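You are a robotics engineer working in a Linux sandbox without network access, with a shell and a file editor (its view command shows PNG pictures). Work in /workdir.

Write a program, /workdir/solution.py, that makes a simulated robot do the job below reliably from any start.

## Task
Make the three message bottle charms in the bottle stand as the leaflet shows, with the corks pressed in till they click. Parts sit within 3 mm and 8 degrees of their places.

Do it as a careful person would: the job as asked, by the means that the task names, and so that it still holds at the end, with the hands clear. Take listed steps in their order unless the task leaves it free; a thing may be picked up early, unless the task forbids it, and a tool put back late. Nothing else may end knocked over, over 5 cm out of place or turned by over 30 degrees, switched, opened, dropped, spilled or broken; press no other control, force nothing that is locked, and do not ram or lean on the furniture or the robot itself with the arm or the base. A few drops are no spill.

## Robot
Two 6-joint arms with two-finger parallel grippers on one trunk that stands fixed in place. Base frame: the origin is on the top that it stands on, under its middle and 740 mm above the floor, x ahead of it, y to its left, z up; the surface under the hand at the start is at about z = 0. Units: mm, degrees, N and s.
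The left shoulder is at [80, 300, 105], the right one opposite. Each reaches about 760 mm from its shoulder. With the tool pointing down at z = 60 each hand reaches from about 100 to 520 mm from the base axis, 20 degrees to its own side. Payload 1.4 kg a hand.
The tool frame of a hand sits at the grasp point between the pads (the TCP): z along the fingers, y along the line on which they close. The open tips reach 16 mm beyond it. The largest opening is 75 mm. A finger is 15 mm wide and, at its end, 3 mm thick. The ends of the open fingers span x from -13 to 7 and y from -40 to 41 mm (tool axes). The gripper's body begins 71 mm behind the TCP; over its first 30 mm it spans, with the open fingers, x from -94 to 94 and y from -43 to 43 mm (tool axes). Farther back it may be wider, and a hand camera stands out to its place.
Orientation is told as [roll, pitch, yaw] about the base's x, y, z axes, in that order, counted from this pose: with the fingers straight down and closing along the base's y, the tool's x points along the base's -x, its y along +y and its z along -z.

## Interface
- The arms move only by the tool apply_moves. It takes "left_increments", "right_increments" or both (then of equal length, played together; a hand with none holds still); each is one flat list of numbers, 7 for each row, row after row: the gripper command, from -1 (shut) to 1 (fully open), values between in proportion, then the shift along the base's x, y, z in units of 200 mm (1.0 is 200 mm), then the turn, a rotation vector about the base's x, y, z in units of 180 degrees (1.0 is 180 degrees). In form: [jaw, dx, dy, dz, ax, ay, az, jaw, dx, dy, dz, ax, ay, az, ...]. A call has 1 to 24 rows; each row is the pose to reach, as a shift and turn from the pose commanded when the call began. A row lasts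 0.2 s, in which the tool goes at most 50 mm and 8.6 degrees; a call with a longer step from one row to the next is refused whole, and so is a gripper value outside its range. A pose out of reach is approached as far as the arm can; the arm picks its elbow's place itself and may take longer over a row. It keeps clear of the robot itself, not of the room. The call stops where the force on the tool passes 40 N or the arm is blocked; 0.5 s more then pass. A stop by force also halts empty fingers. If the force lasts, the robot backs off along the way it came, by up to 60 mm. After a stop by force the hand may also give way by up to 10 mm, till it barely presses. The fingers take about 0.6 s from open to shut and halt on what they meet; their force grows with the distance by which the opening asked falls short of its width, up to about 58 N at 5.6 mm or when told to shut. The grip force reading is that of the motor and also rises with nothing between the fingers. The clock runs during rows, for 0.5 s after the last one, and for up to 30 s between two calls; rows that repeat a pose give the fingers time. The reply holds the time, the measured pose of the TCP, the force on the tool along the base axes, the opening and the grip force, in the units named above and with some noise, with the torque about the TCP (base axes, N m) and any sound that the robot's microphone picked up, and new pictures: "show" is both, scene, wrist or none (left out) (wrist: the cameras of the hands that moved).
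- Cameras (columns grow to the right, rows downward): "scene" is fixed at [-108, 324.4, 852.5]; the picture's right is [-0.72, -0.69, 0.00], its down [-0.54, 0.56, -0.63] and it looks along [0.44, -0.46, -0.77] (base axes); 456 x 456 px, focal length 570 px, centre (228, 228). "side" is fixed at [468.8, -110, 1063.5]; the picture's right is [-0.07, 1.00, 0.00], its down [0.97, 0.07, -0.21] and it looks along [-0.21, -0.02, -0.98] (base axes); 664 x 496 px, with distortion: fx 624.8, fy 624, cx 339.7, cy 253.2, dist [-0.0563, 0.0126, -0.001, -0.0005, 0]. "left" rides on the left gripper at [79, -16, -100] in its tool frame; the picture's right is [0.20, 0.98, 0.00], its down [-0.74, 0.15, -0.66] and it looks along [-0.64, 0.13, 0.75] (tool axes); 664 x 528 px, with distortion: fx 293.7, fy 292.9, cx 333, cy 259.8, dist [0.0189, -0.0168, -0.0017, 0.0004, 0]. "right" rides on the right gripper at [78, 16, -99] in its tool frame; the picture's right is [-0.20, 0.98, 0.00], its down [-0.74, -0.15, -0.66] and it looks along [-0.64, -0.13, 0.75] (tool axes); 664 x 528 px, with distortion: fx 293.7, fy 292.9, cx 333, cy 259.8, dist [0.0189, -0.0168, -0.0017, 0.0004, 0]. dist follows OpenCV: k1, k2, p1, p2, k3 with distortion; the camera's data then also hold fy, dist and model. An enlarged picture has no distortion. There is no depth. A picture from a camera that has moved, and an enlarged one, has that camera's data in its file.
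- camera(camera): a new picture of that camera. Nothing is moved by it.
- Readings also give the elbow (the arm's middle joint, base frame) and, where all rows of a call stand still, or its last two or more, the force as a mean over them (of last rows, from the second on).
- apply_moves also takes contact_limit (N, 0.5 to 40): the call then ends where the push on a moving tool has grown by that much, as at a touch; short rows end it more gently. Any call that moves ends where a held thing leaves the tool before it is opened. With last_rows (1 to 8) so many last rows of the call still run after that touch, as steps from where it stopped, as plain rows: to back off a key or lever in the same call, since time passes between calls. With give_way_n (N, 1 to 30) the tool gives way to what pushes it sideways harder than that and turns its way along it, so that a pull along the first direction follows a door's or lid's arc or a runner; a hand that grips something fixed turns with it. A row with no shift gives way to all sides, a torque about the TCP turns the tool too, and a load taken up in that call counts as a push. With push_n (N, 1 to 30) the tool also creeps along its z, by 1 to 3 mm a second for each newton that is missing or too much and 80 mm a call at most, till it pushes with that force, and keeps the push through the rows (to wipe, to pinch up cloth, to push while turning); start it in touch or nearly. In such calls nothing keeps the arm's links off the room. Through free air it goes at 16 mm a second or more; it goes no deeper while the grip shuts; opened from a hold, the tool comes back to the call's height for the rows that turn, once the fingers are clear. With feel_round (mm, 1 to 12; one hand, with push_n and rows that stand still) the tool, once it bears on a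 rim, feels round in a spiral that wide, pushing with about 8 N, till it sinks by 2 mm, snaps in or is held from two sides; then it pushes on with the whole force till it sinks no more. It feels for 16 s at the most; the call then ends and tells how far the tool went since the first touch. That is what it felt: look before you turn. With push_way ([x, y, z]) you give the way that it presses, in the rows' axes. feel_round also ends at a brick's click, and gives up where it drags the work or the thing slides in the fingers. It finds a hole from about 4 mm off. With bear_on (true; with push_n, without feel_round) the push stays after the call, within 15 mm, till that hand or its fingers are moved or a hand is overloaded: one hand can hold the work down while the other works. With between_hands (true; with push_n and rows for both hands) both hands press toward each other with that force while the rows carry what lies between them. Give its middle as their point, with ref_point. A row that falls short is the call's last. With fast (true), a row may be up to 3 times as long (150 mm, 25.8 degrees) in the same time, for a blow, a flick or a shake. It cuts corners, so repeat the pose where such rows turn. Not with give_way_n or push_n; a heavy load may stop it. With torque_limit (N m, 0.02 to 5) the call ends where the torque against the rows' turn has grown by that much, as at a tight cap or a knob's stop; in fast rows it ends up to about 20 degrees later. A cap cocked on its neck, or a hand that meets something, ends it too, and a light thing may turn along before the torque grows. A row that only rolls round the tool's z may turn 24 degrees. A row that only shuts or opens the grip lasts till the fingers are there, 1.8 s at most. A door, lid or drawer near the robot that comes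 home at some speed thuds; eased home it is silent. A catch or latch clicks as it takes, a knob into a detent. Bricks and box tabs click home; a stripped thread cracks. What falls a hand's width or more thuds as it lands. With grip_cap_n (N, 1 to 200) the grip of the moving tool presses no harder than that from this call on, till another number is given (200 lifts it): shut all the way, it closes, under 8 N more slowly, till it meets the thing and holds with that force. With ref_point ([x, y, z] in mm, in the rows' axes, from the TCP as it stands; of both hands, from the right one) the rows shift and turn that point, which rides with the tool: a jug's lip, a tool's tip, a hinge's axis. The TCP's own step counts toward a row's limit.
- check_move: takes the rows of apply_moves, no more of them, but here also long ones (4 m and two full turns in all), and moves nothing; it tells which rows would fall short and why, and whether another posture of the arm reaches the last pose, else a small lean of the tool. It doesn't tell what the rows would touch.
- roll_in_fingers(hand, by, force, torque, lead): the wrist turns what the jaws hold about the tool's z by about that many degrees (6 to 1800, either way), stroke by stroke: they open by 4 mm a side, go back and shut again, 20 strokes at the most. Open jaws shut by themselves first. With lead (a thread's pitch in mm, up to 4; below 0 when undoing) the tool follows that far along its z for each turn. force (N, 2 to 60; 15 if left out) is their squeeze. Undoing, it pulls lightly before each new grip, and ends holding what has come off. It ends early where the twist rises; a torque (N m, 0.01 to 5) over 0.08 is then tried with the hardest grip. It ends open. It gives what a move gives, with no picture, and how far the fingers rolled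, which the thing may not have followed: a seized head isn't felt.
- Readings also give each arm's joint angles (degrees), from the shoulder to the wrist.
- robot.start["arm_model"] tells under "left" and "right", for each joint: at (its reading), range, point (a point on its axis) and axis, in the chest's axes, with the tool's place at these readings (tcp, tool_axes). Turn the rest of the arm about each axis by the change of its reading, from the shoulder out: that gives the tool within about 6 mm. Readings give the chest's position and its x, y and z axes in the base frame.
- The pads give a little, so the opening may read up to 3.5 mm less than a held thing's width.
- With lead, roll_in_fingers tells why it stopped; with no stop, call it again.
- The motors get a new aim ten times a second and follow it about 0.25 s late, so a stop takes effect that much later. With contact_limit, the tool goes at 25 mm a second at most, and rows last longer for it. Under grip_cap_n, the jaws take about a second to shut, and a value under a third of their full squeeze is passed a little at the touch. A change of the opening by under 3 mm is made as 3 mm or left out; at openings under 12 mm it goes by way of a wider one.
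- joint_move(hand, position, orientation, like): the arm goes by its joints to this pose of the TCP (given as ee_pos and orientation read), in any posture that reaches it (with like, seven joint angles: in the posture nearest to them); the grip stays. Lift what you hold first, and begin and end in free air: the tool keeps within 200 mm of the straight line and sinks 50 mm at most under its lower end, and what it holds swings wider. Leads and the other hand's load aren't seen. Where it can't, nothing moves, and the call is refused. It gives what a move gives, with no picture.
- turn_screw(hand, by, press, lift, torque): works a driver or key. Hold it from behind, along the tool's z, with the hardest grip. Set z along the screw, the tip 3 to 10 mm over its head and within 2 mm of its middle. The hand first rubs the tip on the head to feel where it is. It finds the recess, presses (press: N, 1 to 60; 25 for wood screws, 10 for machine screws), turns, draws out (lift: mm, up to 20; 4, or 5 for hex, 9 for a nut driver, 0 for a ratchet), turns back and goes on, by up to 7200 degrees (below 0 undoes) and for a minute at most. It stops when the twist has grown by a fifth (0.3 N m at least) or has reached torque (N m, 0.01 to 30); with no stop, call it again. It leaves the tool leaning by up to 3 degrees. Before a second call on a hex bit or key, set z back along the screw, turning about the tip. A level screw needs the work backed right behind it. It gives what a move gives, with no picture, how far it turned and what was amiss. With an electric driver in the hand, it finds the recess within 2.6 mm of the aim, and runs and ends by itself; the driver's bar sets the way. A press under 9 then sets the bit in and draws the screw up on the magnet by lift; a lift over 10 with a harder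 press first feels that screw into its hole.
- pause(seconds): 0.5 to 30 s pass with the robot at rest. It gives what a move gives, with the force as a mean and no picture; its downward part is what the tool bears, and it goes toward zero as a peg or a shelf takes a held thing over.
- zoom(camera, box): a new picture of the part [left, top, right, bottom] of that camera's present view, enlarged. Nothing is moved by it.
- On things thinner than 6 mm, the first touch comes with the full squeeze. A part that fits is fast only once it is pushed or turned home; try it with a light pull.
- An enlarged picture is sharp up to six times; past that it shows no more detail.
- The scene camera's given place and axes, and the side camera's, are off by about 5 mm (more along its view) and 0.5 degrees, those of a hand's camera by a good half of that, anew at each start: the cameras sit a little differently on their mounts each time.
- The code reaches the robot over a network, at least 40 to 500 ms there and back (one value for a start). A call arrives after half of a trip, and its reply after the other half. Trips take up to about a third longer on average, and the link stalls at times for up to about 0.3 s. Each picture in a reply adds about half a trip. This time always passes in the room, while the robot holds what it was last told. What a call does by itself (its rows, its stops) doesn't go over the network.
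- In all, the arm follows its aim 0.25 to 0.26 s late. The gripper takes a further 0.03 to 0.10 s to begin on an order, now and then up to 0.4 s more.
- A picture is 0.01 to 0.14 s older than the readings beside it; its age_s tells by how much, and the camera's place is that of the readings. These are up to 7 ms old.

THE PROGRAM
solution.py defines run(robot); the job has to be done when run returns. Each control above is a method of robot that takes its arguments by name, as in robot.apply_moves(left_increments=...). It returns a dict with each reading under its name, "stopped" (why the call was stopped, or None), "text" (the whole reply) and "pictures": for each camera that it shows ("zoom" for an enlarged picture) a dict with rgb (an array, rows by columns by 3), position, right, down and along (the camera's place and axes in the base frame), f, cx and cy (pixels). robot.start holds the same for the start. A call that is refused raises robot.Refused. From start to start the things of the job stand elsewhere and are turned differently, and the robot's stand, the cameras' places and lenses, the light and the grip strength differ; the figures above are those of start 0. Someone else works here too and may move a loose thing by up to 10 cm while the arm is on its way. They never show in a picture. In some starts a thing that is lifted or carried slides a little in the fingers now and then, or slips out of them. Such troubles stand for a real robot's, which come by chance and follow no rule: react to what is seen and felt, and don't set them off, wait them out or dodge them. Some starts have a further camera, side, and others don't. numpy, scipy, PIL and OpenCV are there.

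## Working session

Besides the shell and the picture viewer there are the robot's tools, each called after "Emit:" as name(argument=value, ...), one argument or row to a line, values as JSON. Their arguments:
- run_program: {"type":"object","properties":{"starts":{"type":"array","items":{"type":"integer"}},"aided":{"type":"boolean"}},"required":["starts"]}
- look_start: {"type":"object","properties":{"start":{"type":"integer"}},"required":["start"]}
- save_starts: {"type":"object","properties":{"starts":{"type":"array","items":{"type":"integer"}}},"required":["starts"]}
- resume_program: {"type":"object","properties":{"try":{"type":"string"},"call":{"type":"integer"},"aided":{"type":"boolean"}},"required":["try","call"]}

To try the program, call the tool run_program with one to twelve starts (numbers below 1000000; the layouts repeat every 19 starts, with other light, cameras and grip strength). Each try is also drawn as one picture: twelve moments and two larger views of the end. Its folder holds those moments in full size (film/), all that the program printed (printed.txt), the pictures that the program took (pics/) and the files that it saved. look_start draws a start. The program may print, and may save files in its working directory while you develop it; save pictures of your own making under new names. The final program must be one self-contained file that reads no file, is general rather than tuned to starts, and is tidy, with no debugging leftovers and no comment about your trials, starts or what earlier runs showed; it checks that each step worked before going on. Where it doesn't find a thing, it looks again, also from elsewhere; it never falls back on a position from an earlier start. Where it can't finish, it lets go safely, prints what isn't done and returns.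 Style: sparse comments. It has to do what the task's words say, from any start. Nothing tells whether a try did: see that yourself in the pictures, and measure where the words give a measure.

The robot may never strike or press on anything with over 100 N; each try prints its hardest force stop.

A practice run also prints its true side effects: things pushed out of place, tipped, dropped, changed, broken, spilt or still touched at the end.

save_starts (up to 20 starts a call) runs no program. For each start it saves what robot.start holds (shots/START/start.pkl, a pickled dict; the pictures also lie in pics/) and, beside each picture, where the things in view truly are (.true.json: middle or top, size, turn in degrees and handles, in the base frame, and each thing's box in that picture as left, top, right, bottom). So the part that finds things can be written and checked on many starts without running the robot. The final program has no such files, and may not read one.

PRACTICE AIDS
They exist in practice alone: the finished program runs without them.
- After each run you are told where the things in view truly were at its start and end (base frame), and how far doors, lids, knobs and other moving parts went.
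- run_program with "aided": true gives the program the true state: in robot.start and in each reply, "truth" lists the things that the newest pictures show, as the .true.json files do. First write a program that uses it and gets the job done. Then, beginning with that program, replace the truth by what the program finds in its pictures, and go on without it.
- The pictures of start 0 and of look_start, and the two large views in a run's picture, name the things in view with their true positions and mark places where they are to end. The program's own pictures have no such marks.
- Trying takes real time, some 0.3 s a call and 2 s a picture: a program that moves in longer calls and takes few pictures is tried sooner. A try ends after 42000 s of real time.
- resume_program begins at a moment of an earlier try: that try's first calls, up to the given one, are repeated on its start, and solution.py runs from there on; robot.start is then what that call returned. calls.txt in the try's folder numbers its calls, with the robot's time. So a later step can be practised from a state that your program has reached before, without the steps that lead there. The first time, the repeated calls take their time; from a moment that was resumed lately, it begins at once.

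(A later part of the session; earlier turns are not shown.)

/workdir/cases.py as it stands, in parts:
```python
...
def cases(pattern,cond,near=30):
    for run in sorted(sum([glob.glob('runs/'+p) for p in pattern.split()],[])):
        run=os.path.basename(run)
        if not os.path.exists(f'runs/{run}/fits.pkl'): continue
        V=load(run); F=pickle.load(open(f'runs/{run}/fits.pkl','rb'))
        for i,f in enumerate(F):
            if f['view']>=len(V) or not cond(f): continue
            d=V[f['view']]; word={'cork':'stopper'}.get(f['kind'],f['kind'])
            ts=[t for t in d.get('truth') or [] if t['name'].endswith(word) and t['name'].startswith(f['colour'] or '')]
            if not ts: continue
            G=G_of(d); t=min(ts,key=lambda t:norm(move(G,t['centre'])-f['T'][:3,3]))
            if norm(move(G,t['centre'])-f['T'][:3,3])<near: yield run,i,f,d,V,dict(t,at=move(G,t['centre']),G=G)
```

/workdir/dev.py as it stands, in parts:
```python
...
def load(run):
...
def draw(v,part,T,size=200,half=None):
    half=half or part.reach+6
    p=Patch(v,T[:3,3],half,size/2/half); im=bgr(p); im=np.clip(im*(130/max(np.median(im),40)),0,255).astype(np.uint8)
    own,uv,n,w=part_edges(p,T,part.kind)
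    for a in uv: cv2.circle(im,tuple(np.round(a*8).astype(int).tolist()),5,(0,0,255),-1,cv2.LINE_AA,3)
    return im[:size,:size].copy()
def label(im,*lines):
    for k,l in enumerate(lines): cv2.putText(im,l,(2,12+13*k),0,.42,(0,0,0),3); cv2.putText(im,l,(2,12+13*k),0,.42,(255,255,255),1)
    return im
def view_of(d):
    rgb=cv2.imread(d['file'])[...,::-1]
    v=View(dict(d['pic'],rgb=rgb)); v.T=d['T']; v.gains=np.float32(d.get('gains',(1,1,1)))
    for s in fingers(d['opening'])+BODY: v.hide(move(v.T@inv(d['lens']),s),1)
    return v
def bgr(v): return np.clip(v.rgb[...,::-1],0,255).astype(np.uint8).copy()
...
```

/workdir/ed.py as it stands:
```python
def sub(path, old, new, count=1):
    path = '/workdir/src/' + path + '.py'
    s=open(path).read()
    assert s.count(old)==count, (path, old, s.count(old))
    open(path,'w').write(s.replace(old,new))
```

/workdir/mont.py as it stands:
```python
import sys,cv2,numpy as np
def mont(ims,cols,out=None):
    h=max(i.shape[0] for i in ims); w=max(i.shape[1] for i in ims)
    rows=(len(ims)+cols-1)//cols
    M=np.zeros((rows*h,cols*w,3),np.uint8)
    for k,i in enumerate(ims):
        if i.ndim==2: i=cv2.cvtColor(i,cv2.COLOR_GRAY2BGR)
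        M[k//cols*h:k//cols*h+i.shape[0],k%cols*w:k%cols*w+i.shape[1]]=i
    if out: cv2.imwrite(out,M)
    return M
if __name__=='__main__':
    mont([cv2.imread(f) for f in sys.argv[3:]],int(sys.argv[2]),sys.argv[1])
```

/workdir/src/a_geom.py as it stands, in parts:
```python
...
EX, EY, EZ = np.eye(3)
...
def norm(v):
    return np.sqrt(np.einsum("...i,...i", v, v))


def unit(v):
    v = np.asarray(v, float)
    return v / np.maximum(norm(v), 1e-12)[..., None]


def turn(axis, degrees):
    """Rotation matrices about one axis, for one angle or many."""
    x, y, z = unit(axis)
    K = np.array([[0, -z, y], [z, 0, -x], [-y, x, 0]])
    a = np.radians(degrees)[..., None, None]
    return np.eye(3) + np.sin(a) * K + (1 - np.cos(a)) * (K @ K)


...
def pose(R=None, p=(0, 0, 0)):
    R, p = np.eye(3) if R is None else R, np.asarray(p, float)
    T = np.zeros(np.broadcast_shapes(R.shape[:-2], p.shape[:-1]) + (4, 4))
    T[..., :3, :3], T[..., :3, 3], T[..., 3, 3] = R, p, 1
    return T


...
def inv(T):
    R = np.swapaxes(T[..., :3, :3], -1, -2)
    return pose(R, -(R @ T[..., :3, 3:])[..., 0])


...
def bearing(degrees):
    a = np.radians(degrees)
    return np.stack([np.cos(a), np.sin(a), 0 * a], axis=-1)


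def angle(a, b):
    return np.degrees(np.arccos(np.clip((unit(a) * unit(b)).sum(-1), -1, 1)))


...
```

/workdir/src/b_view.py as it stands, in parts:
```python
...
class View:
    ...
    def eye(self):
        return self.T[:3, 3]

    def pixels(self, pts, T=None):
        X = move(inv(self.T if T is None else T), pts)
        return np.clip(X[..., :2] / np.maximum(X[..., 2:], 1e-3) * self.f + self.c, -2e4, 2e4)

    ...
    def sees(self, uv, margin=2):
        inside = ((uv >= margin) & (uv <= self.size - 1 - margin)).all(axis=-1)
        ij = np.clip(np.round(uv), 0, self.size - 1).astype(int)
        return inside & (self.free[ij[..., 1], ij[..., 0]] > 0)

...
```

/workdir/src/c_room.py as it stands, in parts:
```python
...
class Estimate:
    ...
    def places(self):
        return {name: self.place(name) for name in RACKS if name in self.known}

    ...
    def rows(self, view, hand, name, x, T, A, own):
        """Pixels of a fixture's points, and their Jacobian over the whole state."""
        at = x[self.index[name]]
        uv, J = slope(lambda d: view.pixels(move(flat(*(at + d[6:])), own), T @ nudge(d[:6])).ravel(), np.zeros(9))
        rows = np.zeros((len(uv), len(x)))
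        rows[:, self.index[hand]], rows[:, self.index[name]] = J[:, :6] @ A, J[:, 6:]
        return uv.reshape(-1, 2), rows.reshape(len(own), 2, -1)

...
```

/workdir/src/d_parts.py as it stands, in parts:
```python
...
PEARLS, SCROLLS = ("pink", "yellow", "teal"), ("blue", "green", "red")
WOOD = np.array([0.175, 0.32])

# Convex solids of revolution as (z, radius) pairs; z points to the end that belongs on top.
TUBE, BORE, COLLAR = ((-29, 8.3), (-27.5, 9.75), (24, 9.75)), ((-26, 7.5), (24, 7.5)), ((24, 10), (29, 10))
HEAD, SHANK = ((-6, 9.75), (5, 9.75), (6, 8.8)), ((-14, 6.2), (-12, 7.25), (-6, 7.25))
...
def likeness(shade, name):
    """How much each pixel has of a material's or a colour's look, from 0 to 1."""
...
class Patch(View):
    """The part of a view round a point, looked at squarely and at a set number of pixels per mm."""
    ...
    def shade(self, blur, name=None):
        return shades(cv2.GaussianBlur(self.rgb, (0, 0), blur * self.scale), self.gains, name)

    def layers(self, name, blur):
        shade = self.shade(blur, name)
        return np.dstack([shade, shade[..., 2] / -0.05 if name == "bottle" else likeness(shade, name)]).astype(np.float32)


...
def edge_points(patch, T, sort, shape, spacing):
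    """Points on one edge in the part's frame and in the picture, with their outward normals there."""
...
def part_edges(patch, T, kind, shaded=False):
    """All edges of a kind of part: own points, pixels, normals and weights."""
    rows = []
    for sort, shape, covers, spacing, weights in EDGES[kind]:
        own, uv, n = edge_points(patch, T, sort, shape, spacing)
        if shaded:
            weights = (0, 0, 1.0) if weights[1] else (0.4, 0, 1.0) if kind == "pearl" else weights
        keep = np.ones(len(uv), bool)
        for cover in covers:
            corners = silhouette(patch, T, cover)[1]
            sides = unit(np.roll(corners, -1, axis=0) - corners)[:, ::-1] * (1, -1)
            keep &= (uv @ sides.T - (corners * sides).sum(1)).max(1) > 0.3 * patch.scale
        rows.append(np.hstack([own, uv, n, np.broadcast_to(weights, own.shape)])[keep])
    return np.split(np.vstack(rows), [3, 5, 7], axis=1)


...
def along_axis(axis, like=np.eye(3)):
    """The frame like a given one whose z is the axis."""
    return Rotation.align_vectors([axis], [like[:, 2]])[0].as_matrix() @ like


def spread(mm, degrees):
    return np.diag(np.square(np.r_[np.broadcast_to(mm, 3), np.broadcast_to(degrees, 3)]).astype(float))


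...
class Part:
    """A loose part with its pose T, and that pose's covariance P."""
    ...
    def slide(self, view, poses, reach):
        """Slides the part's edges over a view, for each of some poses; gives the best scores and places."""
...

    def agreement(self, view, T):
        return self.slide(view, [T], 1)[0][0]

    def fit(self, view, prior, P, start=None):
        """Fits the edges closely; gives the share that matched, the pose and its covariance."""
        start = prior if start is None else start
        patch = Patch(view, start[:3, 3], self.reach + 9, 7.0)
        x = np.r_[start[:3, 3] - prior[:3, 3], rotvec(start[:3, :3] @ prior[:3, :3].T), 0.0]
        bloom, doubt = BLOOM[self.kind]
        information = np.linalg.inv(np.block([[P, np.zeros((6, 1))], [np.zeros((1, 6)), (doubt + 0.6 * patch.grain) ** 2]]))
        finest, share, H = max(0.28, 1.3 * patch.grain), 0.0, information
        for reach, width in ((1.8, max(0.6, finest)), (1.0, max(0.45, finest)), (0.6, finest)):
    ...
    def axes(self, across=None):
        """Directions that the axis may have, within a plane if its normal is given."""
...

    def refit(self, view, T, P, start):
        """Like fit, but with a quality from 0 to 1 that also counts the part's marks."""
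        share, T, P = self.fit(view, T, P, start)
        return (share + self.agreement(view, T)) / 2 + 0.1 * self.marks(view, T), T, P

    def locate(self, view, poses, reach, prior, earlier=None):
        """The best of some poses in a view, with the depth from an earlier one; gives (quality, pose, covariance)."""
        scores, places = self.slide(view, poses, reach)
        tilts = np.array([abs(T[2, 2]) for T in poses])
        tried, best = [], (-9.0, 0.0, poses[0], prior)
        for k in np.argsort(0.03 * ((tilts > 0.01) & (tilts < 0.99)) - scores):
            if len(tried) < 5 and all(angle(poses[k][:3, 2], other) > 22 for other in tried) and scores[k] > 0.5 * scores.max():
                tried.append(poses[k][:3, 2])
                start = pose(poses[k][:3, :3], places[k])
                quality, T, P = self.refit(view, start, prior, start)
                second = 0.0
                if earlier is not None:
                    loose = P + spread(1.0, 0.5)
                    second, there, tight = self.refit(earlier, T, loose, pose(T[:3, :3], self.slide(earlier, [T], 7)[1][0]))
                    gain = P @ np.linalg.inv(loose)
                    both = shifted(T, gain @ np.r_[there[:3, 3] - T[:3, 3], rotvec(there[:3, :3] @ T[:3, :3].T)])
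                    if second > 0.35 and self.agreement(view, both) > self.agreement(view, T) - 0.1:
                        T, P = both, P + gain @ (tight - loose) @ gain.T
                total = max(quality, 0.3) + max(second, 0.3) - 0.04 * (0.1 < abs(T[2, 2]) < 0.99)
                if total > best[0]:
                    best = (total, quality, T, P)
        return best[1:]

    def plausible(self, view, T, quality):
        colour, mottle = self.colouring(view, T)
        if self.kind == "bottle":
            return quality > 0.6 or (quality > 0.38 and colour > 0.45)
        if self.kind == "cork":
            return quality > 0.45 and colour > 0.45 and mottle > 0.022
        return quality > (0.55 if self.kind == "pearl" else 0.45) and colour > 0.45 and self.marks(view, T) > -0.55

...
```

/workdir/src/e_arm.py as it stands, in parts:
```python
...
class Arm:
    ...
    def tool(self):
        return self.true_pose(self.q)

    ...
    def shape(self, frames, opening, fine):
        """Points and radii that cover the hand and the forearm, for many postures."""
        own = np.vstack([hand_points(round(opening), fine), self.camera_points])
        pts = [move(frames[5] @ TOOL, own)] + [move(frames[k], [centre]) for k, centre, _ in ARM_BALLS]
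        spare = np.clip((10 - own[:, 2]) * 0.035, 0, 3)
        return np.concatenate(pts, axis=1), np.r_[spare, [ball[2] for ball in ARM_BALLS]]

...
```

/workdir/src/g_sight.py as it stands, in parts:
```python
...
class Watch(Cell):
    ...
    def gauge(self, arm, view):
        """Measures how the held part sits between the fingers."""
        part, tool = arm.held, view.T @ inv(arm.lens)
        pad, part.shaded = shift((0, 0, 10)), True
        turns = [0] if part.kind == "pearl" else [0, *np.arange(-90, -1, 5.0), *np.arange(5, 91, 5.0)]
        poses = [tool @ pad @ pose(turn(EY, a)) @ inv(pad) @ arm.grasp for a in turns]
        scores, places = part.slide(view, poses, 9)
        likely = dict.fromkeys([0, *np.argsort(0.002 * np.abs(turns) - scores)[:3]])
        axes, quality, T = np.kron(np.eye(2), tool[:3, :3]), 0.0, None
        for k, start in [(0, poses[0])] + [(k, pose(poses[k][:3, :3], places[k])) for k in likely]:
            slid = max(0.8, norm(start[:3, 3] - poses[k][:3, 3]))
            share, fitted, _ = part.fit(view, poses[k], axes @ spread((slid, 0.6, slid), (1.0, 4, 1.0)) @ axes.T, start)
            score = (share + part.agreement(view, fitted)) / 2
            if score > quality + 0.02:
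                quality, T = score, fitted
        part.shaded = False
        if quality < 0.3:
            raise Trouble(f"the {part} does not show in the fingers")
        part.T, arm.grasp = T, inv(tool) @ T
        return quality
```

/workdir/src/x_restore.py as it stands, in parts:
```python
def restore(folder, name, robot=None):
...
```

```bash
cd /workdir; cp -r src bak/c6b; cat > tl.py <<'EOF'
# tl.py kind: replays the first fit of loose parts (wide hypotheses) against the truth
from cases import *
kind=sys.argv[1]; cell=restore('runs/019_start32','t199'); rng=np.random.default_rng(1); rows=[]; k=0
for run,i,f,d,V,t in cases('01[3-9]* 02*',lambda f:f['kind']==kind and f['tag'] in('seen','NOT'),35):
    k+=1
    if t['tilt']<20 and k%5: continue
    v=view_of(d); part=Part(kind,f['colour'],np.eye(4))
    axis=t['G'][:3,:3]@bearing(t['yaw']-90)*np.sin(np.radians(t['tilt']))+EZ*np.cos(np.radians(t['tilt']))
    if not v.sees(v.pixels(t['at'][None]))[0]: continue
    at=t['at']+axis*rng.uniform(-8,8)*(kind=='bottle' and t['tilt']>20)+rng.normal(0,1.5,3)
    across=np.cross(axis,at-v.eye) if kind=='bottle' and t['tilt']>20 else None
    poses=[pose(along_axis(a),at) for a in part.axes(across)] if kind!='bottle' or t['tilt']>20 else [pose(np.eye(3),at)]+[pose(along_axis(a),at) for a in part.axes(np.cross(EZ,at-v.eye))]
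    q,T,P=part.locate(v,poses,18 if kind=='bottle' else 8,spread(5,8))
    e=T[:3,3]-t['at']; ray=unit(t['at']-v.eye); side=norm(np.cross(e,ray)); a=angle(T[:3,2],axis); ok=part.plausible(v,T,q)
    rows.append((side,a,q,ok))
    if side>3.5 or a>12 or not ok: print(run,i,'side %.1f angle %.0f q%.2f'%(side,a,q),'ok' if ok else 'NOT','tilt %.0f/%d'%(angle(T[:3,2],EZ),t['tilt']))
r=np.array(rows); print(len(r),'median',np.median(r,0),'90%',np.percentile(r,90,axis=0))
EOF
(python3 tl.py cork > b2.txt 2>&1 &); time python3 tl.py bottle; sleep 45; cat b2.txt
```

```text
019_start32 42 side 5.0 angle 2 q0.50 ok tilt 87/89
019_start32 43 side 13.9 angle 79 q0.49 ok tilt 168/89
019_start32 44 side 15.7 angle 47 q0.67 ok tilt 132/89
019_start32 46 side 14.6 angle 45 q0.53 ok tilt 133/89
019_start32 47 side 5.1 angle 1 q0.60 ok tilt 90/89
019_start32 48 side 4.5 angle 3 q0.50 ok tilt 87/89
019_start32 50 side 12.9 angle 52 q0.55 ok tilt 138/89
019_start32 51 side 15.4 angle 47 q0.55 ok tilt 136/89
019_start32 53 side 15.1 angle 81 q0.51 ok tilt 158/89
019_start32 54 side 4.3 angle 20 q0.63 ok tilt 108/89
019_start32 55 side 4.1 angle 20 q0.64 ok tilt 108/89
019_start32 57 side 3.7 angle 4 q0.56 ok tilt 92/89
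019_start32 79 side 0.4 angle 178 q0.78 ok tilt 92/90
019_start32 80 side 0.8 angle 179 q0.54 ok tilt 91/90
019_start32 82 side 0.3 angle 179 q0.71 ok tilt 89/90
019_start32 87 side 0.5 angle 176 q0.80 ok tilt 87/90
019_start32 88 side 0.2 angle 179 q0.80 ok tilt 90/90
019_start32 91 side 0.4 angle 179 q0.71 ok tilt 89/90
019_start32 92 side 1.8 angle 165 q0.65 ok tilt 105/90
019_start33 15 side 0.3 angle 178 q0.67 ok tilt 88/90
019_start33 17 side 2.6 angle 92 q0.41 NOT tilt 154/90
019_start33 26 side 0.3 angle 178 q0.78 ok tilt 88/90
019_start33 36 side 1.5 angle 16 q0.45 ok tilt 106/90
019_start33 43 side 0.4 angle 131 q0.51 ok tilt 131/90
019_start33 44 side 2.7 angle 167 q0.70 ok tilt 102/90
019_start33 53 side 14.2 angle 41 q0.66 ok tilt 131/90
57 median [0.57 2.69 0.71 1.  ] 90% [ 13.3  177.82   0.89   1.  ]
013_start21 11 side 6.4 angle 2 q0.91 ok tilt 88/90
013_start21 12 side 5.0 angle 176 q0.93 ok tilt 86/90
013_start21 15 side 3.7 angle 179 q1.03 ok tilt 90/90
013_start27 12 side 1.3 angle 91 q1.01 ok tilt 89/90
013_start27 13 side 0.3 angle 88 q0.90 ok tilt 90/90
013_start27 14 side 0.3 angle 89 q0.90 ok tilt 90/90
014_start19 11 side 0.3 angle 177 q0.85 ok tilt 90/90
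014_start19 14 side 0.6 angle 177 q0.74 ok tilt 87/90
014_start19 18 side 0.4 angle 179 q0.67 NOT tilt 91/90
014_start19 24 side 0.4 angle 178 q0.96 ok tilt 91/90
014_start19 44 side 0.2 angle 177 q0.75 NOT tilt 93/90
014_start19 45 side 0.4 angle 179 q0.90 ok tilt 91/90
014_start22 8 side 0.8 angle 90 q0.80 ok tilt 92/90
014_start22 13 side 0.3 angle 89 q0.99 ok tilt 88/90
014_start23 11 side 0.8 angle 179 q0.94 ok tilt 90/90
014_start23 14 side 0.5 angle 179 q1.01 ok tilt 90/90
014_start23 40 side 0.7 angle 179 q1.05 ok tilt 89/90
014_start24 11 side 1.0 angle 179 q0.89 ok tilt 89/90
014_start25 16 side 1.3 angle 178 q0.97 ok tilt 91/90
014_start25 19 side 0.3 angle 179 q0.83 ok tilt 89/90
014_start25 20 side 0.3 angle 179 q0.84 ok tilt 89/90
014_start26 7 side 0.5 angle 88 q0.92 ok tilt 87/90
014_start26 10 side 0.7 angle 89 q0.91 ok tilt 87/90
015_start23 0 side 0.7 angle 180 q1.05 ok tilt 90/90
018_start19 11 side 0.4 angle 178 q0.80 ok tilt 90/90
018_start19 15 side 0.9 angle 177 q0.71 ok tilt 87/90
018_start19 17 side 0.7 angle 179 q0.60 NOT tilt 90/90
018_start19 53 side 0.5 angle 179 q0.94 ok tilt 90/90
018_start19 215 side 0.4 angle 176 q0.79 NOT tilt 93/90
018_start19 216 side 0.4 angle 179 q0.79 ok tilt 91/90
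018_start20 9 side 1.0 angle 179 q0.80 ok tilt 89/90
018_start20 12 side 0.9 angle 180 q1.00 ok tilt 90/90
018_start20 78 side 0.8 angle 179 q1.00 ok tilt 89/90
018_start20 89 side 1.3 angle 179 q0.88 ok tilt 90/90
018_start22 12 side 0.4 angle 91 q0.79 ok tilt 92/90
018_start22 17 side 0.3 angle 89 q0.98 ok tilt 88/90
018_start22 95 side 0.5 angle 180 q0.94 ok tilt 90/90
018_start28 9 side 0.1 angle 89 q0.96 ok tilt 91/90
018_start28 11 side 0.5 angle 88 q0.93 ok tilt 89/90
018_start28 12 side 0.1 angle 90 q1.03 ok tilt 92/90
018_start28 79 side 0.5 angle 179 q0.79 ok tilt 89/90
018_start28 97 side 0.9 angle 178 q1.03 ok tilt 91/90
019_start19 8 side 0.3 angle 177 q0.87 ok tilt 90/90
019_start19 10 side 0.9 angle 178 q0.88 ok tilt 88/90
019_start19 12 side 0.6 angle 179 q0.62 NOT tilt 90/90
019_start19 20 side 0.6 angle 179 q0.97 ok tilt 91/90
019_start19 78 side 0.5 angle 177 q0.91 ok tilt 92/90
019_start19 90 side 0.5 angle 179 q0.93 ok tilt 91/90
019_start19 102 side 0.5 angle 178 q1.05 ok tilt 88/90
019_start20 10 side 0.8 angle 179 q0.84 ok tilt 89/90
019_start20 12 side 0.8 angle 179 q1.01 ok tilt 90/90
019_start20 68 side 0.8 angle 180 q1.01 ok tilt 90/90
019_start20 93 side 1.3 angle 179 q0.87 ok tilt 90/90
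019_start24 12 side 1.0 angle 179 q0.91 ok tilt 89/90
019_start24 108 side 0.6 angle 180 q0.98 ok tilt 90/90
019_start24 113 side 0.7 angle 180 q0.99 ok tilt 90/90
019_start24 115 side 1.1 angle 178 q0.99 ok tilt 92/90
019_start28 9 side 0.1 angle 89 q0.95 ok tilt 91/90
019_start28 12 side 0.4 angle 89 q0.99 ok tilt 90/90
019_start28 13 side 0.2 angle 91 q1.03 ok tilt 91/90
019_start28 79 side 0.6 angle 90 q0.84 ok tilt 89/90
019_start28 96 side 0.9 angle 179 q1.02 ok tilt 90/90
019_start32 9 side 0.3 angle 91 q0.84 ok tilt 89/90
019_start32 135 side 0.3 angle 90 q0.99 ok tilt 90/90
019_start32 151 side 0.8 angle 179 q0.97 ok tilt 90/90
019_start33 11 side 0.2 angle 179 q0.55 NOT tilt 89/90
019_start33 12 side 0.2 angle 179 q0.77 ok tilt 91/90
019_start33 111 side 0.2 angle 179 q0.85 ok tilt 90/90
019_start33 142 side 0.6 angle 178 q0.90 ok tilt 90/90
019_start33 143 side 0.2 angle 179 q0.89 ok tilt 91/90
019_start33 144 side 0.5 angle 177 q0.93 ok tilt 87/90
019_start33 145 side 0.2 angle 179 q0.88 ok tilt 91/90
019_start33 146 side 0.5 angle 177 q0.93 ok tilt 87/90
107 median [  0.54 176.38   0.94   1.  ] 90% [  1.01 179.32   1.02   1.  ]
real	1m14.308s
user	1m12.653s
sys	0m1.529s
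```

```bash
cd /workdir; python3 - <<'EOF'
from ed import sub
sub('d_parts','''        if shaded:
            weights = (0, 0, 1.0)''','''        if shaded:
            weights = (0, 0, 1.0)''')
sub('d_parts','''        own, uv, n = edge_points(patch, T, sort, shape, spacing)
        if shaded:''','''        own, uv, n = edge_points(patch, T, sort, shape, min(spacing, 2.0) if shaded else spacing)
        if shaded:''')
sub('d_parts','''    def agreement(self, view, T):
        return self.slide(view, [T], 1)[0][0]
''','''    def agreement(self, view, T):
        return self.slide(view, [T], 1)[0][0]

    def evidence(self, view, poses, qualities):
        """What speaks for each of some poses; a bottle seen end on has fewer edges to its credit."""
        gains = np.asarray(qualities) - 0.25
        if self.kind != "bottle":
            return gains
        patch = Patch(view, poses[0][:3, 3], 4, 2.5)
        return gains * [len(part_edges(patch, T, self.kind, self.shaded)[0]) / 130 for T in poses]
''')
sub('d_parts','''        tilts = np.array([abs(T[2, 2]) for T in poses])
        tried, best = [], (-9.0, 0.0, poses[0], prior)
        for k in np.argsort(0.03 * ((tilts > 0.01) & (tilts < 0.99)) - scores):''','''        tried, best = [], (-9.0, 0.0, poses[0], prior)
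        for k in np.argsort([self.unlikely(T) for T in poses] - self.evidence(view, poses, scores)):''')
sub('d_parts','''                second = 0.0
                if earlier''','''                total = max(self.evidence(view, [T], [quality])[0], 0.05)
                if earlier''')
sub('d_parts','''                    gain = P @ np.linalg.inv(loose)
''','''                    total += max(self.evidence(earlier, [there], [second])[0], 0.05)
                    gain = P @ np.linalg.inv(loose)
''')
sub('d_parts','''                total = max(quality, 0.3) + max(second, 0.3) - 0.04 * (0.1 < abs(T[2, 2]) < 0.99)
                if total > best[0]:
                    best = (total, quality, T, P)
''','''                if total - self.unlikely(T) > best[0]:
                    best = (total - self.unlikely(T), quality, T, P)
''')
sub('d_parts','''    def refit(self, view, T, P, start):''','''    def unlikely(self, T):
        """A toll on poses in which the part would have to lean on something."""
        rise = abs(T[2, 2])
        return (0.08 < rise < 0.99) * (0.04 + 0.12 * rise * (self.kind == "bottle"))

    def refit(self, view, T, P, start):''')
sub('g_sight','''        likely = dict.fromkeys([0, *np.argsort(0.002 * np.abs(turns) - scores)[:3]])
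        axes, quality, T = np.kron(np.eye(2), tool[:3, :3]), 0.0, None
        for k, start in [(0, poses[0])] + [(k, pose(poses[k][:3, :3], places[k])) for k in likely]:
            slid = max(0.8, norm(start[:3, 3] - poses[k][:3, 3]))
            share, fitted, _ = part.fit(view, poses[k], axes @ spread((slid, 0.6, slid), (1.0, 4, 1.0)) @ axes.T, start)
            score = (share + part.agreement(view, fitted)) / 2
            if score > quality + 0.02:
                quality, T = score, fitted
''','''        likely = dict.fromkeys([0, *np.argsort(0.002 * np.abs(turns) - part.evidence(view, poses, scores))[:3]])
        axes, (best, quality, T) = np.kron(np.eye(2), tool[:3, :3]), (-9.0, 0.0, None)
        for k, start in [(0, poses[0])] + [(k, pose(poses[k][:3, :3], places[k])) for k in likely]:
            slid = max(0.8, norm(start[:3, 3] - poses[k][:3, 3]))
            share, fitted, _ = part.fit(view, poses[k], axes @ spread((slid, 0.6, slid), (1.0, 4, 1.0)) @ axes.T, start)
            score = (share + part.agreement(view, fitted)) / 2
            total = part.evidence(view, [fitted], [score])[0] - 0.0015 * angle(fitted[:3, 2], poses[0][:3, 2])
            if total > best + 0.02:
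                best, quality, T = total, score, fitted
''')
s=open('tl.py').read()
s=s.replace("a=angle(T[:3,2],axis);","a=min(angle(T[:3,2],turn(EZ,w)@axis) for w in (0,90,180,270));")
open('tl.py','w').write(s)
EOF
(python3 tg.py bottle > b2.txt 2>&1 &); python3 tl.py bottle; echo; cat b2.txt
```

```text
019_start32 6 side 0.8 angle 51 q0.46 ok tilt 62/90
019_start32 42 side 5.3 angle 3 q0.50 ok tilt 87/89
019_start32 43 side 2.7 angle 89 q0.39 ok tilt 0/89
019_start32 46 side 4.5 angle 3 q0.39 ok tilt 92/89
019_start32 47 side 5.1 angle 1 q0.60 ok tilt 90/89
019_start32 48 side 4.5 angle 3 q0.50 ok tilt 87/89
019_start32 50 side 3.7 angle 1 q0.47 ok tilt 90/89
019_start32 51 side 5.5 angle 86 q0.45 ok tilt 4/89
019_start32 53 side 14.1 angle 87 q0.39 ok tilt 2/89
019_start32 54 side 4.0 angle 10 q0.63 ok tilt 98/89
019_start32 55 side 4.9 angle 0 q0.59 ok tilt 89/89
019_start32 57 side 4.0 angle 1 q0.60 ok tilt 88/89
019_start33 17 side 1.6 angle 5 q0.36 NOT tilt 91/90
019_start33 53 side 4.2 angle 2 q0.52 ok tilt 91/90
57 median [0.53 1.21 0.71 1.  ] 90% [4.53 4.52 0.89 1.  ]

019_start32 99 err [-0.1 -0.2  0.5] tilt -0 turned 6 endon 10 q0.79
019_start32 100 err [-0.2 -0.   0.3] tilt -0 turned 6 endon 9 q0.80
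019_start32 101 err [0.2 0.2 0.3] tilt 0 turned 5 endon 10 q0.80
019_start33 58 err [9.  2.4 0.9] tilt 27 turned 27 endon 85 q0.54
019_start33 60 err [ 3.2  0.6 -0.3] tilt 19 turned 22 endon 82 q0.52
019_start33 62 err [4.5 1.1 0.2] tilt 16 turned 19 endon 83 q0.54
89 median [ 0.7   0.34  0.39 41.1   0.59] 90% [ 1.71  0.9   1.41 64.48  0.74]
```

```bash
cd /workdir; python3 - <<'EOF'
from dev import *
ims=[]
for run,fs in (('019_start32',(42,57,66)),('019_start33',(17,53,54))):
  V=load(run); F=pickle.load(open(f'runs/{run}/fits.pkl','rb'))
  for i in fs:
    f=F[i]; v=view_of(V[f['view']]); p=Patch(v,f['T'][:3,3],45,2.5); a=p.shade(0.5)[...,2]
    im=cv2.applyColorMap(np.clip((a+0.15)/0.8*255,0,255).astype(np.uint8),cv2.COLORMAP_JET)
    ims.append(np.vstack([bgr(p),im]))
bar=cv2.applyColorMap(np.tile(np.linspace(0,255,ims[0].shape[1]*6).astype(np.uint8),(20,1)),cv2.COLORMAP_JET)
for x in np.arange(-0.1,0.65,0.1): cv2.putText(bar,'%.1f'%x,(int((x+0.15)/0.8*bar.shape[1])-10,15),0,.45,(0,0,0),1)
cv2.imwrite('v/a.png',np.vstack([np.hstack(ims),bar]))
EOF
```

```text
(no output)
```

View /workdir/v/a.png

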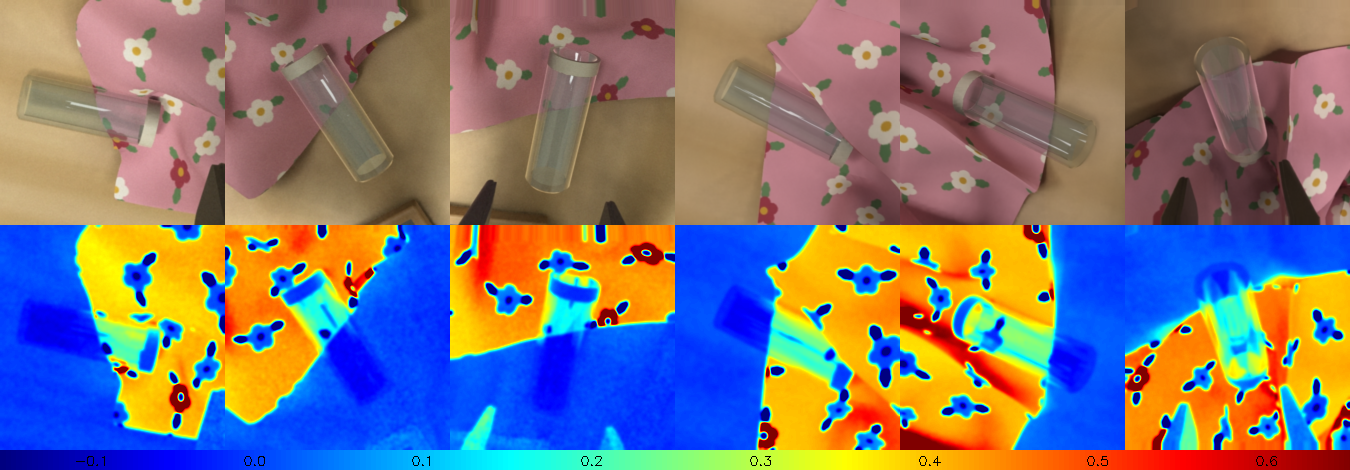

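```bash
cd /workdir; python3 - <<'EOF'
from ed import sub
sub('d_parts','''        return np.dstack([shade, shade[..., 2] / -0.05 if name == "bottle" else likeness(shade, name)]).astype(np.float32)''',
'''        own = np.interp(shade[..., 2], *GLASS) if name == "bottle" else likeness(shade, name)
        return np.dstack([shade, own]).astype(np.float32)''')
sub('d_parts','''WOOD = np.array([0.175, 0.32])
''','''WOOD = np.array([0.175, 0.32])
# How glassy a tint is: glass makes wood and felt a little greener, and the pink fabric paler.
GLASS = ((-0.3, 0.07, 0.15, 0.26, 0.38), (6, -1.4, 1.5, 1.5, -1.2))
''')
sub('d_parts','''        return gains * [len(part_edges(patch, T, self.kind, self.shaded)[0]) / 130 for T in poses]''',
'''        body = np.array([(part_edges(patch, T, self.kind)[0][:, 2] < 23).sum() for T in poses])
        return gains * (50 + body) / 120''')
EOF
(python3 tg.py bottle > b2.txt 2>&1 &); python3 tl.py bottle; echo; cat b2.txt
```

```text
019_start32 92 side 1.8 angle 15 q0.65 ok tilt 105/90
019_start33 36 side 1.5 angle 16 q0.45 ok tilt 106/90
57 median [0.52 1.3  0.76 1.  ] 90% [1.45 3.71 0.89 1.  ]

019_start32 99 err [ 2.8 -1.7  0. ] tilt -1 turned 0 endon 10 q0.82
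89 median [ 0.68  0.34  0.31 41.1   0.59] 90% [ 1.58  0.9   0.96 64.48  0.74]
```

```bash
cd /workdir; (python3 tg.py bottle 30 | grep -v "turned [0-4] " | tail -22 > b2.txt 2>&1 &); python3 tg.py cork 30 | tail -12;  python3 tg.py scroll 30 | tail -8; python3 tg.py pearl 30 | tail -5; echo; cat b2.txt
```

```text
019_start32 137 err [-0.  -1.1  0.2] tilt 9 turned 10 endon 13 q0.73
019_start32 139 err [-0.2 -0.6 -0.4] tilt 10 turned 13 endon 14 q0.74
019_start32 149 err [ 2.  -9.2 -1.9] tilt 17 turned 19 endon 11 q0.76
019_start32 153 err [ 0.2 -0.2  3. ] tilt 9 turned 10 endon 12 q0.72
019_start32 155 err [0.9 0.  3. ] tilt -2 turned 1 endon 10 q0.69
019_start32 172 err [-1.  -2.   3.1] tilt 4 turned 4 endon 37 q0.68
019_start32 174 err [-1.6  2.8  4.3] tilt 16 turned 17 endon 36 q0.59
019_start33 114 err [ 0.6  0.1 -1.5] tilt 6 turned 6 endon 54 q0.65
019_start33 122 err [ 1.6  0.  -1.6] tilt 4 turned 5 endon 37 q0.71
019_start33 135 err [-0.4 -1.  -0.6] tilt 7 turned 6 endon 36 q0.74
019_start33 139 err [-1.4 -0.7  1.3] tilt 10 turned 10 endon 36 q0.67
100 median [ 1.64  2.6   3.07 35.67  0.69] 90% [ 3.46 11.56 11.84 40.64  0.74]
018_start19 209 err [-1.6  0.1  2.7] tilt 1 turned 1 endon 43 q0.61
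018_start22 63 err [-0.8 -0.4  1.6] tilt 5 turned 5 endon 44 q0.61
018_start22 65 err [-1.6 -0.9  3.2] tilt -2 turned 1 endon 41 q0.68
019_start20 60 err [-1.1 -0.1  2.9] tilt 1 turned 1 endon 36 q0.60
019_start24 74 err [-0.5 -0.  -1. ] tilt 33 turned 33 endon 44 q0.49
019_start32 121 err [-0.  -0.8 -1. ] tilt 31 turned 32 endon 45 q0.48
55 median [ 1.44  0.79  0.99 44.02  0.66] 90% [ 2.44  2.83  3.03 46.12  0.69]
019_start24 50 err [-1.8 -0.3  2.8] tilt 0 turned 0 endon 36 q0.68
019_start24 62 err [ 2.4 -0.9 -2.7] tilt 0 turned 0 endon 35 q0.73
019_start32 115 err [-1.3  0.4  3.2] tilt 0 turned 0 endon 37 q0.62
019_start33 89 err [ 2.8 -1.3 -3.4] tilt 0 turned 0 endon 37 q0.71
58 median [ 1.75  0.    0.13 35.97  0.72] 90% [ 3.65  0.    0.25 36.79  0.74]
```

```bash
cd /workdir; cat > slips.py <<'EOF'
# in-hand pictures where the expected pose is not the true one
from cases import *
for run,i,f,d,V,t in cases(sys.argv[1],lambda f:f['tag']=='gauge' and f['kind'] in sys.argv[2:]):
    if d['grasp'] is None: continue
    tool=d['T']@inv(d['lens']); T0=tool@d['grasp']; T=f['T']
    e0=tool[:3,:3].T@(t['at']-T0[:3,3]); e=tool[:3,:3].T@(t['at']-T[:3,3]); a0=(t['tilt']-angle(T0[:3,2],EZ))*(f['kind']!='pearl'); a=(t['tilt']-angle(T[:3,2],EZ))*(f['kind']!='pearl')
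    if norm(e0)>2.6 or abs(a0)>3.5: print(run,i,f['kind'],'before',e0.round(1),'%.0f'%a0,'after',e.round(1),'%.0f'%a)
EOF
python3 slips.py '01[7-9]*' cork scroll pearl
```

```text
018_start20 74 scroll before [ 1.6 -0.5 -3.5] -0 after [ 2.   0.1 -2.9] -1
018_start20 76 scroll before [ 2.3  0.3 -2.3] 1 after [ 2.2  0.3 -2.2] 1
018_start22 53 pearl before [ 2.6 -0.4 -0.6] 0 after [ 2.8 -0.6 -0.4] 0
019_start20 85 cork before [-1.5  0.6  2.4] -0 after [-1.7  0.6  2.1] -1
019_start24 93 cork before [ 0.7  0.1 -0.2] 4 after [ 0.6  0.2 -0.3] 2
019_start28 82 cork before [-0.8 -0.6  1.1] -4 after [-0.7 -0.2  1. ] 2
019_start32 138 cork before [-1.1 -0.3  0.6] 9 after [-0.1 -0.4 -0. ] -3
019_start32 140 cork before [-0.1  0.4 -0.3] 10 after [ 1.1  0.3 -1.6] -4
019_start32 141 cork before [ 0.7 -0.2 -1.7] 4 after [-0.2  0.1 -1.3] -11
019_start32 142 cork before [ 0.1  0.5 -1.3] 11 after [ 1.3  0.1 -2.3] -5
019_start32 143 cork before [ 0.7 -0.7 -2.1] 6 after [-0.3 -0.5 -1.7] -12
019_start32 144 cork before [-0.2 -0.4 -1.4] 12 after [ 0.9 -0.7 -2.1] -6
019_start32 145 cork before [ 1.  -0.9 -1.4] 5 after [-0.1 -0.5 -0.8] -11
019_start32 146 cork before [-0.2 -0.4 -1.5] 10 after [ 1.  -0.8 -2.4] -6
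019_start32 147 cork before [ 0.7 -0.3 -2.5] 6 after [-0.3  0.1 -1.8] -10
019_start32 148 cork before [ 0.   0.4 -1.3] 10 after [ 0.3  0.2 -0.7] 1
019_start32 154 cork before [-0.8 -0.2  0.8] 7 after [-0.5 -0.1  1.2] 2
019_start32 169 cork before [-3.  -0.8  0.8] 1 after [-1.6 -0.6  1.4] 0
```

```bash
cd /workdir; python3 - <<'EOF'
from dev import *
run='019_start32'; V=load(run); F=pickle.load(open(f'runs/{run}/fits.pkl','rb')); ims=[]
for i in (137,138,139,140,141,142,148,154):
    f=F[i]; p=Part(f['kind'],f['colour'],f['T']); ims.append(label(draw(view_of(V[f['view']]),p,f['T'],300,half=19),f"f{i} {f['tag']} n{f['n']}",f['text'][:48]))
mont(ims,4,'v/a.png')
EOF
grep -E "f(13[5-9]|14[0-9]) |PLAN cork" runs/019_start32/log.txt | sed -E 's/ [0-9]+s\]/]/; s/\[ +/[/g; s/ +/ /g' | cut -c1-160
```

```text
[683] PLAN cork [465. -57. 10.] [0.16 -0.99 -0. ] right relay cost 60 at [0. 0. 12.] lean -90 open 33.5 4s
[706] PLAN cork [304. -161. 10.] [-0.87 -0.5 -0. ] right up cost 51 at [3. 0. 13.] lean -44 open 33.5 3s
[714] seen f135 cork [400.6 87.3 10. ] [0.19 0.98 0. ] q0.99 c0.76 m0.052 k1.0 err [0. 0.3 -0. ] tilt 90/90
[714] PLAN cork [401. 87. 10.] [0.19 0.98 0. ] left up cost 81 at [3. -0. 13.] lean -44 open 33.5 2s
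[719] follow f136 cork [400.5 87.2 10.1] [0.2 0.98 0. ] err [-0.1 0.2 0.1] tilt 90/90
[728] gauge f137 cork [316.9 38.9 77.3] [0.09 0.13 0.99] q0.71 at [2.5 0.3 12.6] ax [0.57 -0. -0.82] err [0.2 -0.9 1.3] tilt 9/1
[732] gauge f138 cork [304.1 -18.5 76. ] [0.19 0.09 0.98] q0.70 at [1.4 0.5 13.3] ax [0.73 -0.01 -0.69] err [0.3 -0.4 0. ] tilt 12/9
[736] gauge f139 cork [313.8 35.4 77.2] [0.12 0.17 0.98] q0.72 at [2.3 0.6 13.5] ax [0.57 -0.01 -0.82] err [-0. -0.5 0.2] tilt 12/3
[740] gauge f140 cork [300.7 -14.8 72. ] [0.23 0.09 0.97] q0.72 at [1.1 0.6 14.9] ax [0.75 -0.01 -0.66] err [-0.1 0.3 -2. ] tilt 14/10
[744] gauge f141 cork [314.8 36.8 80.3] [0.03 0.26 0.96] q0.64 at [1.9 0.3 14.5] ax [0.55 -0.01 -0.84] err [-0. -1.1 -0.7] tilt 15/4
[748] gauge f142 cork [304. -17. 72.4] [0.26 0.11 0.96] q0.70 at [0.7 0.7 15.4] ax [0.76 -0.01 -0.65] err [0.1 0.1 -2.6] tilt 16/11
[752] gauge f143 cork [317.2 35.4 81.1] [0.03 0.31 0.95] q0.62 at [1.7 0.5 15. ] ax [0.53 -0.01 -0.85] err [-0.6 -1.4 -0.9] tilt 18/6
[756] gauge f144 cork [305.5 -15.7 74.7] [0.28 0.12 0.95] q0.70 at [0.5 0.8 15.8] ax [0.76 -0.01 -0.65] err [0.6 -0.5 -2.3] tilt 18/12
[760] gauge f145 cork [318.3 40.3 77.5] [0.03 0.28 0.96] q0.73 at [1.6 0.4 15.1] ax [0.55 -0.01 -0.84] err [-0.6 -0.5 -0.5] tilt 16/5
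[764] gauge f146 cork [304.6 -18.7 74.4] [0.26 0.12 0.96] q0.70 at [0.5 0.8 16.1] ax [0.77 -0.01 -0.64] err [0.7 -0.5 -2.6] tilt 17/11
[768] gauge f147 cork [316.7 40.3 79. ] [0.03 0.27 0.96] q0.70 at [1.5 0.5 15.4] ax [0.56 -0.01 -0.83] err [-0.1 -1.5 -1. ] tilt 16/6
[772] gauge f148 cork [302. -16.9 76.3] [0.14 0.06 0.99] q0.70 at [1.2 0.6 14.7] ax [0.69 -0.01 -0.73] err [0.1 0.3 -0.7] tilt 9/10
[775] gauge f149 cork [390.3 -160. 44.4] [-0.06 1. 0.03] q0.77 at [1.2 0.5 14.7] ax [0.68 -0.02 -0.73] err [1.3 -0.8 0.4] tilt 88/90
[787] PLAN cork [381. -156. 10.] [0.09 1. -0. ] left up cost 60 at [3. 0. 13.] lean -44 open 33.5 1s
[818] PLAN cork [328. -15. 34.] [-0. -0. 1.] right home cost 14 at [0. 0. 13.5] lean -0 open 33.5 0s
[859] PLAN cork [209. 126. 18.] [0.62 -0.79 -0. ] right up cost 48 at [2. -0. 12.] lean -44 open 33.5 3s
[883] PLAN cork [318. -19. 34.] [-0. -0. 1.] right home cost 13 at [-0. 0. 13.5] lean -0 open 33.5 0s
```

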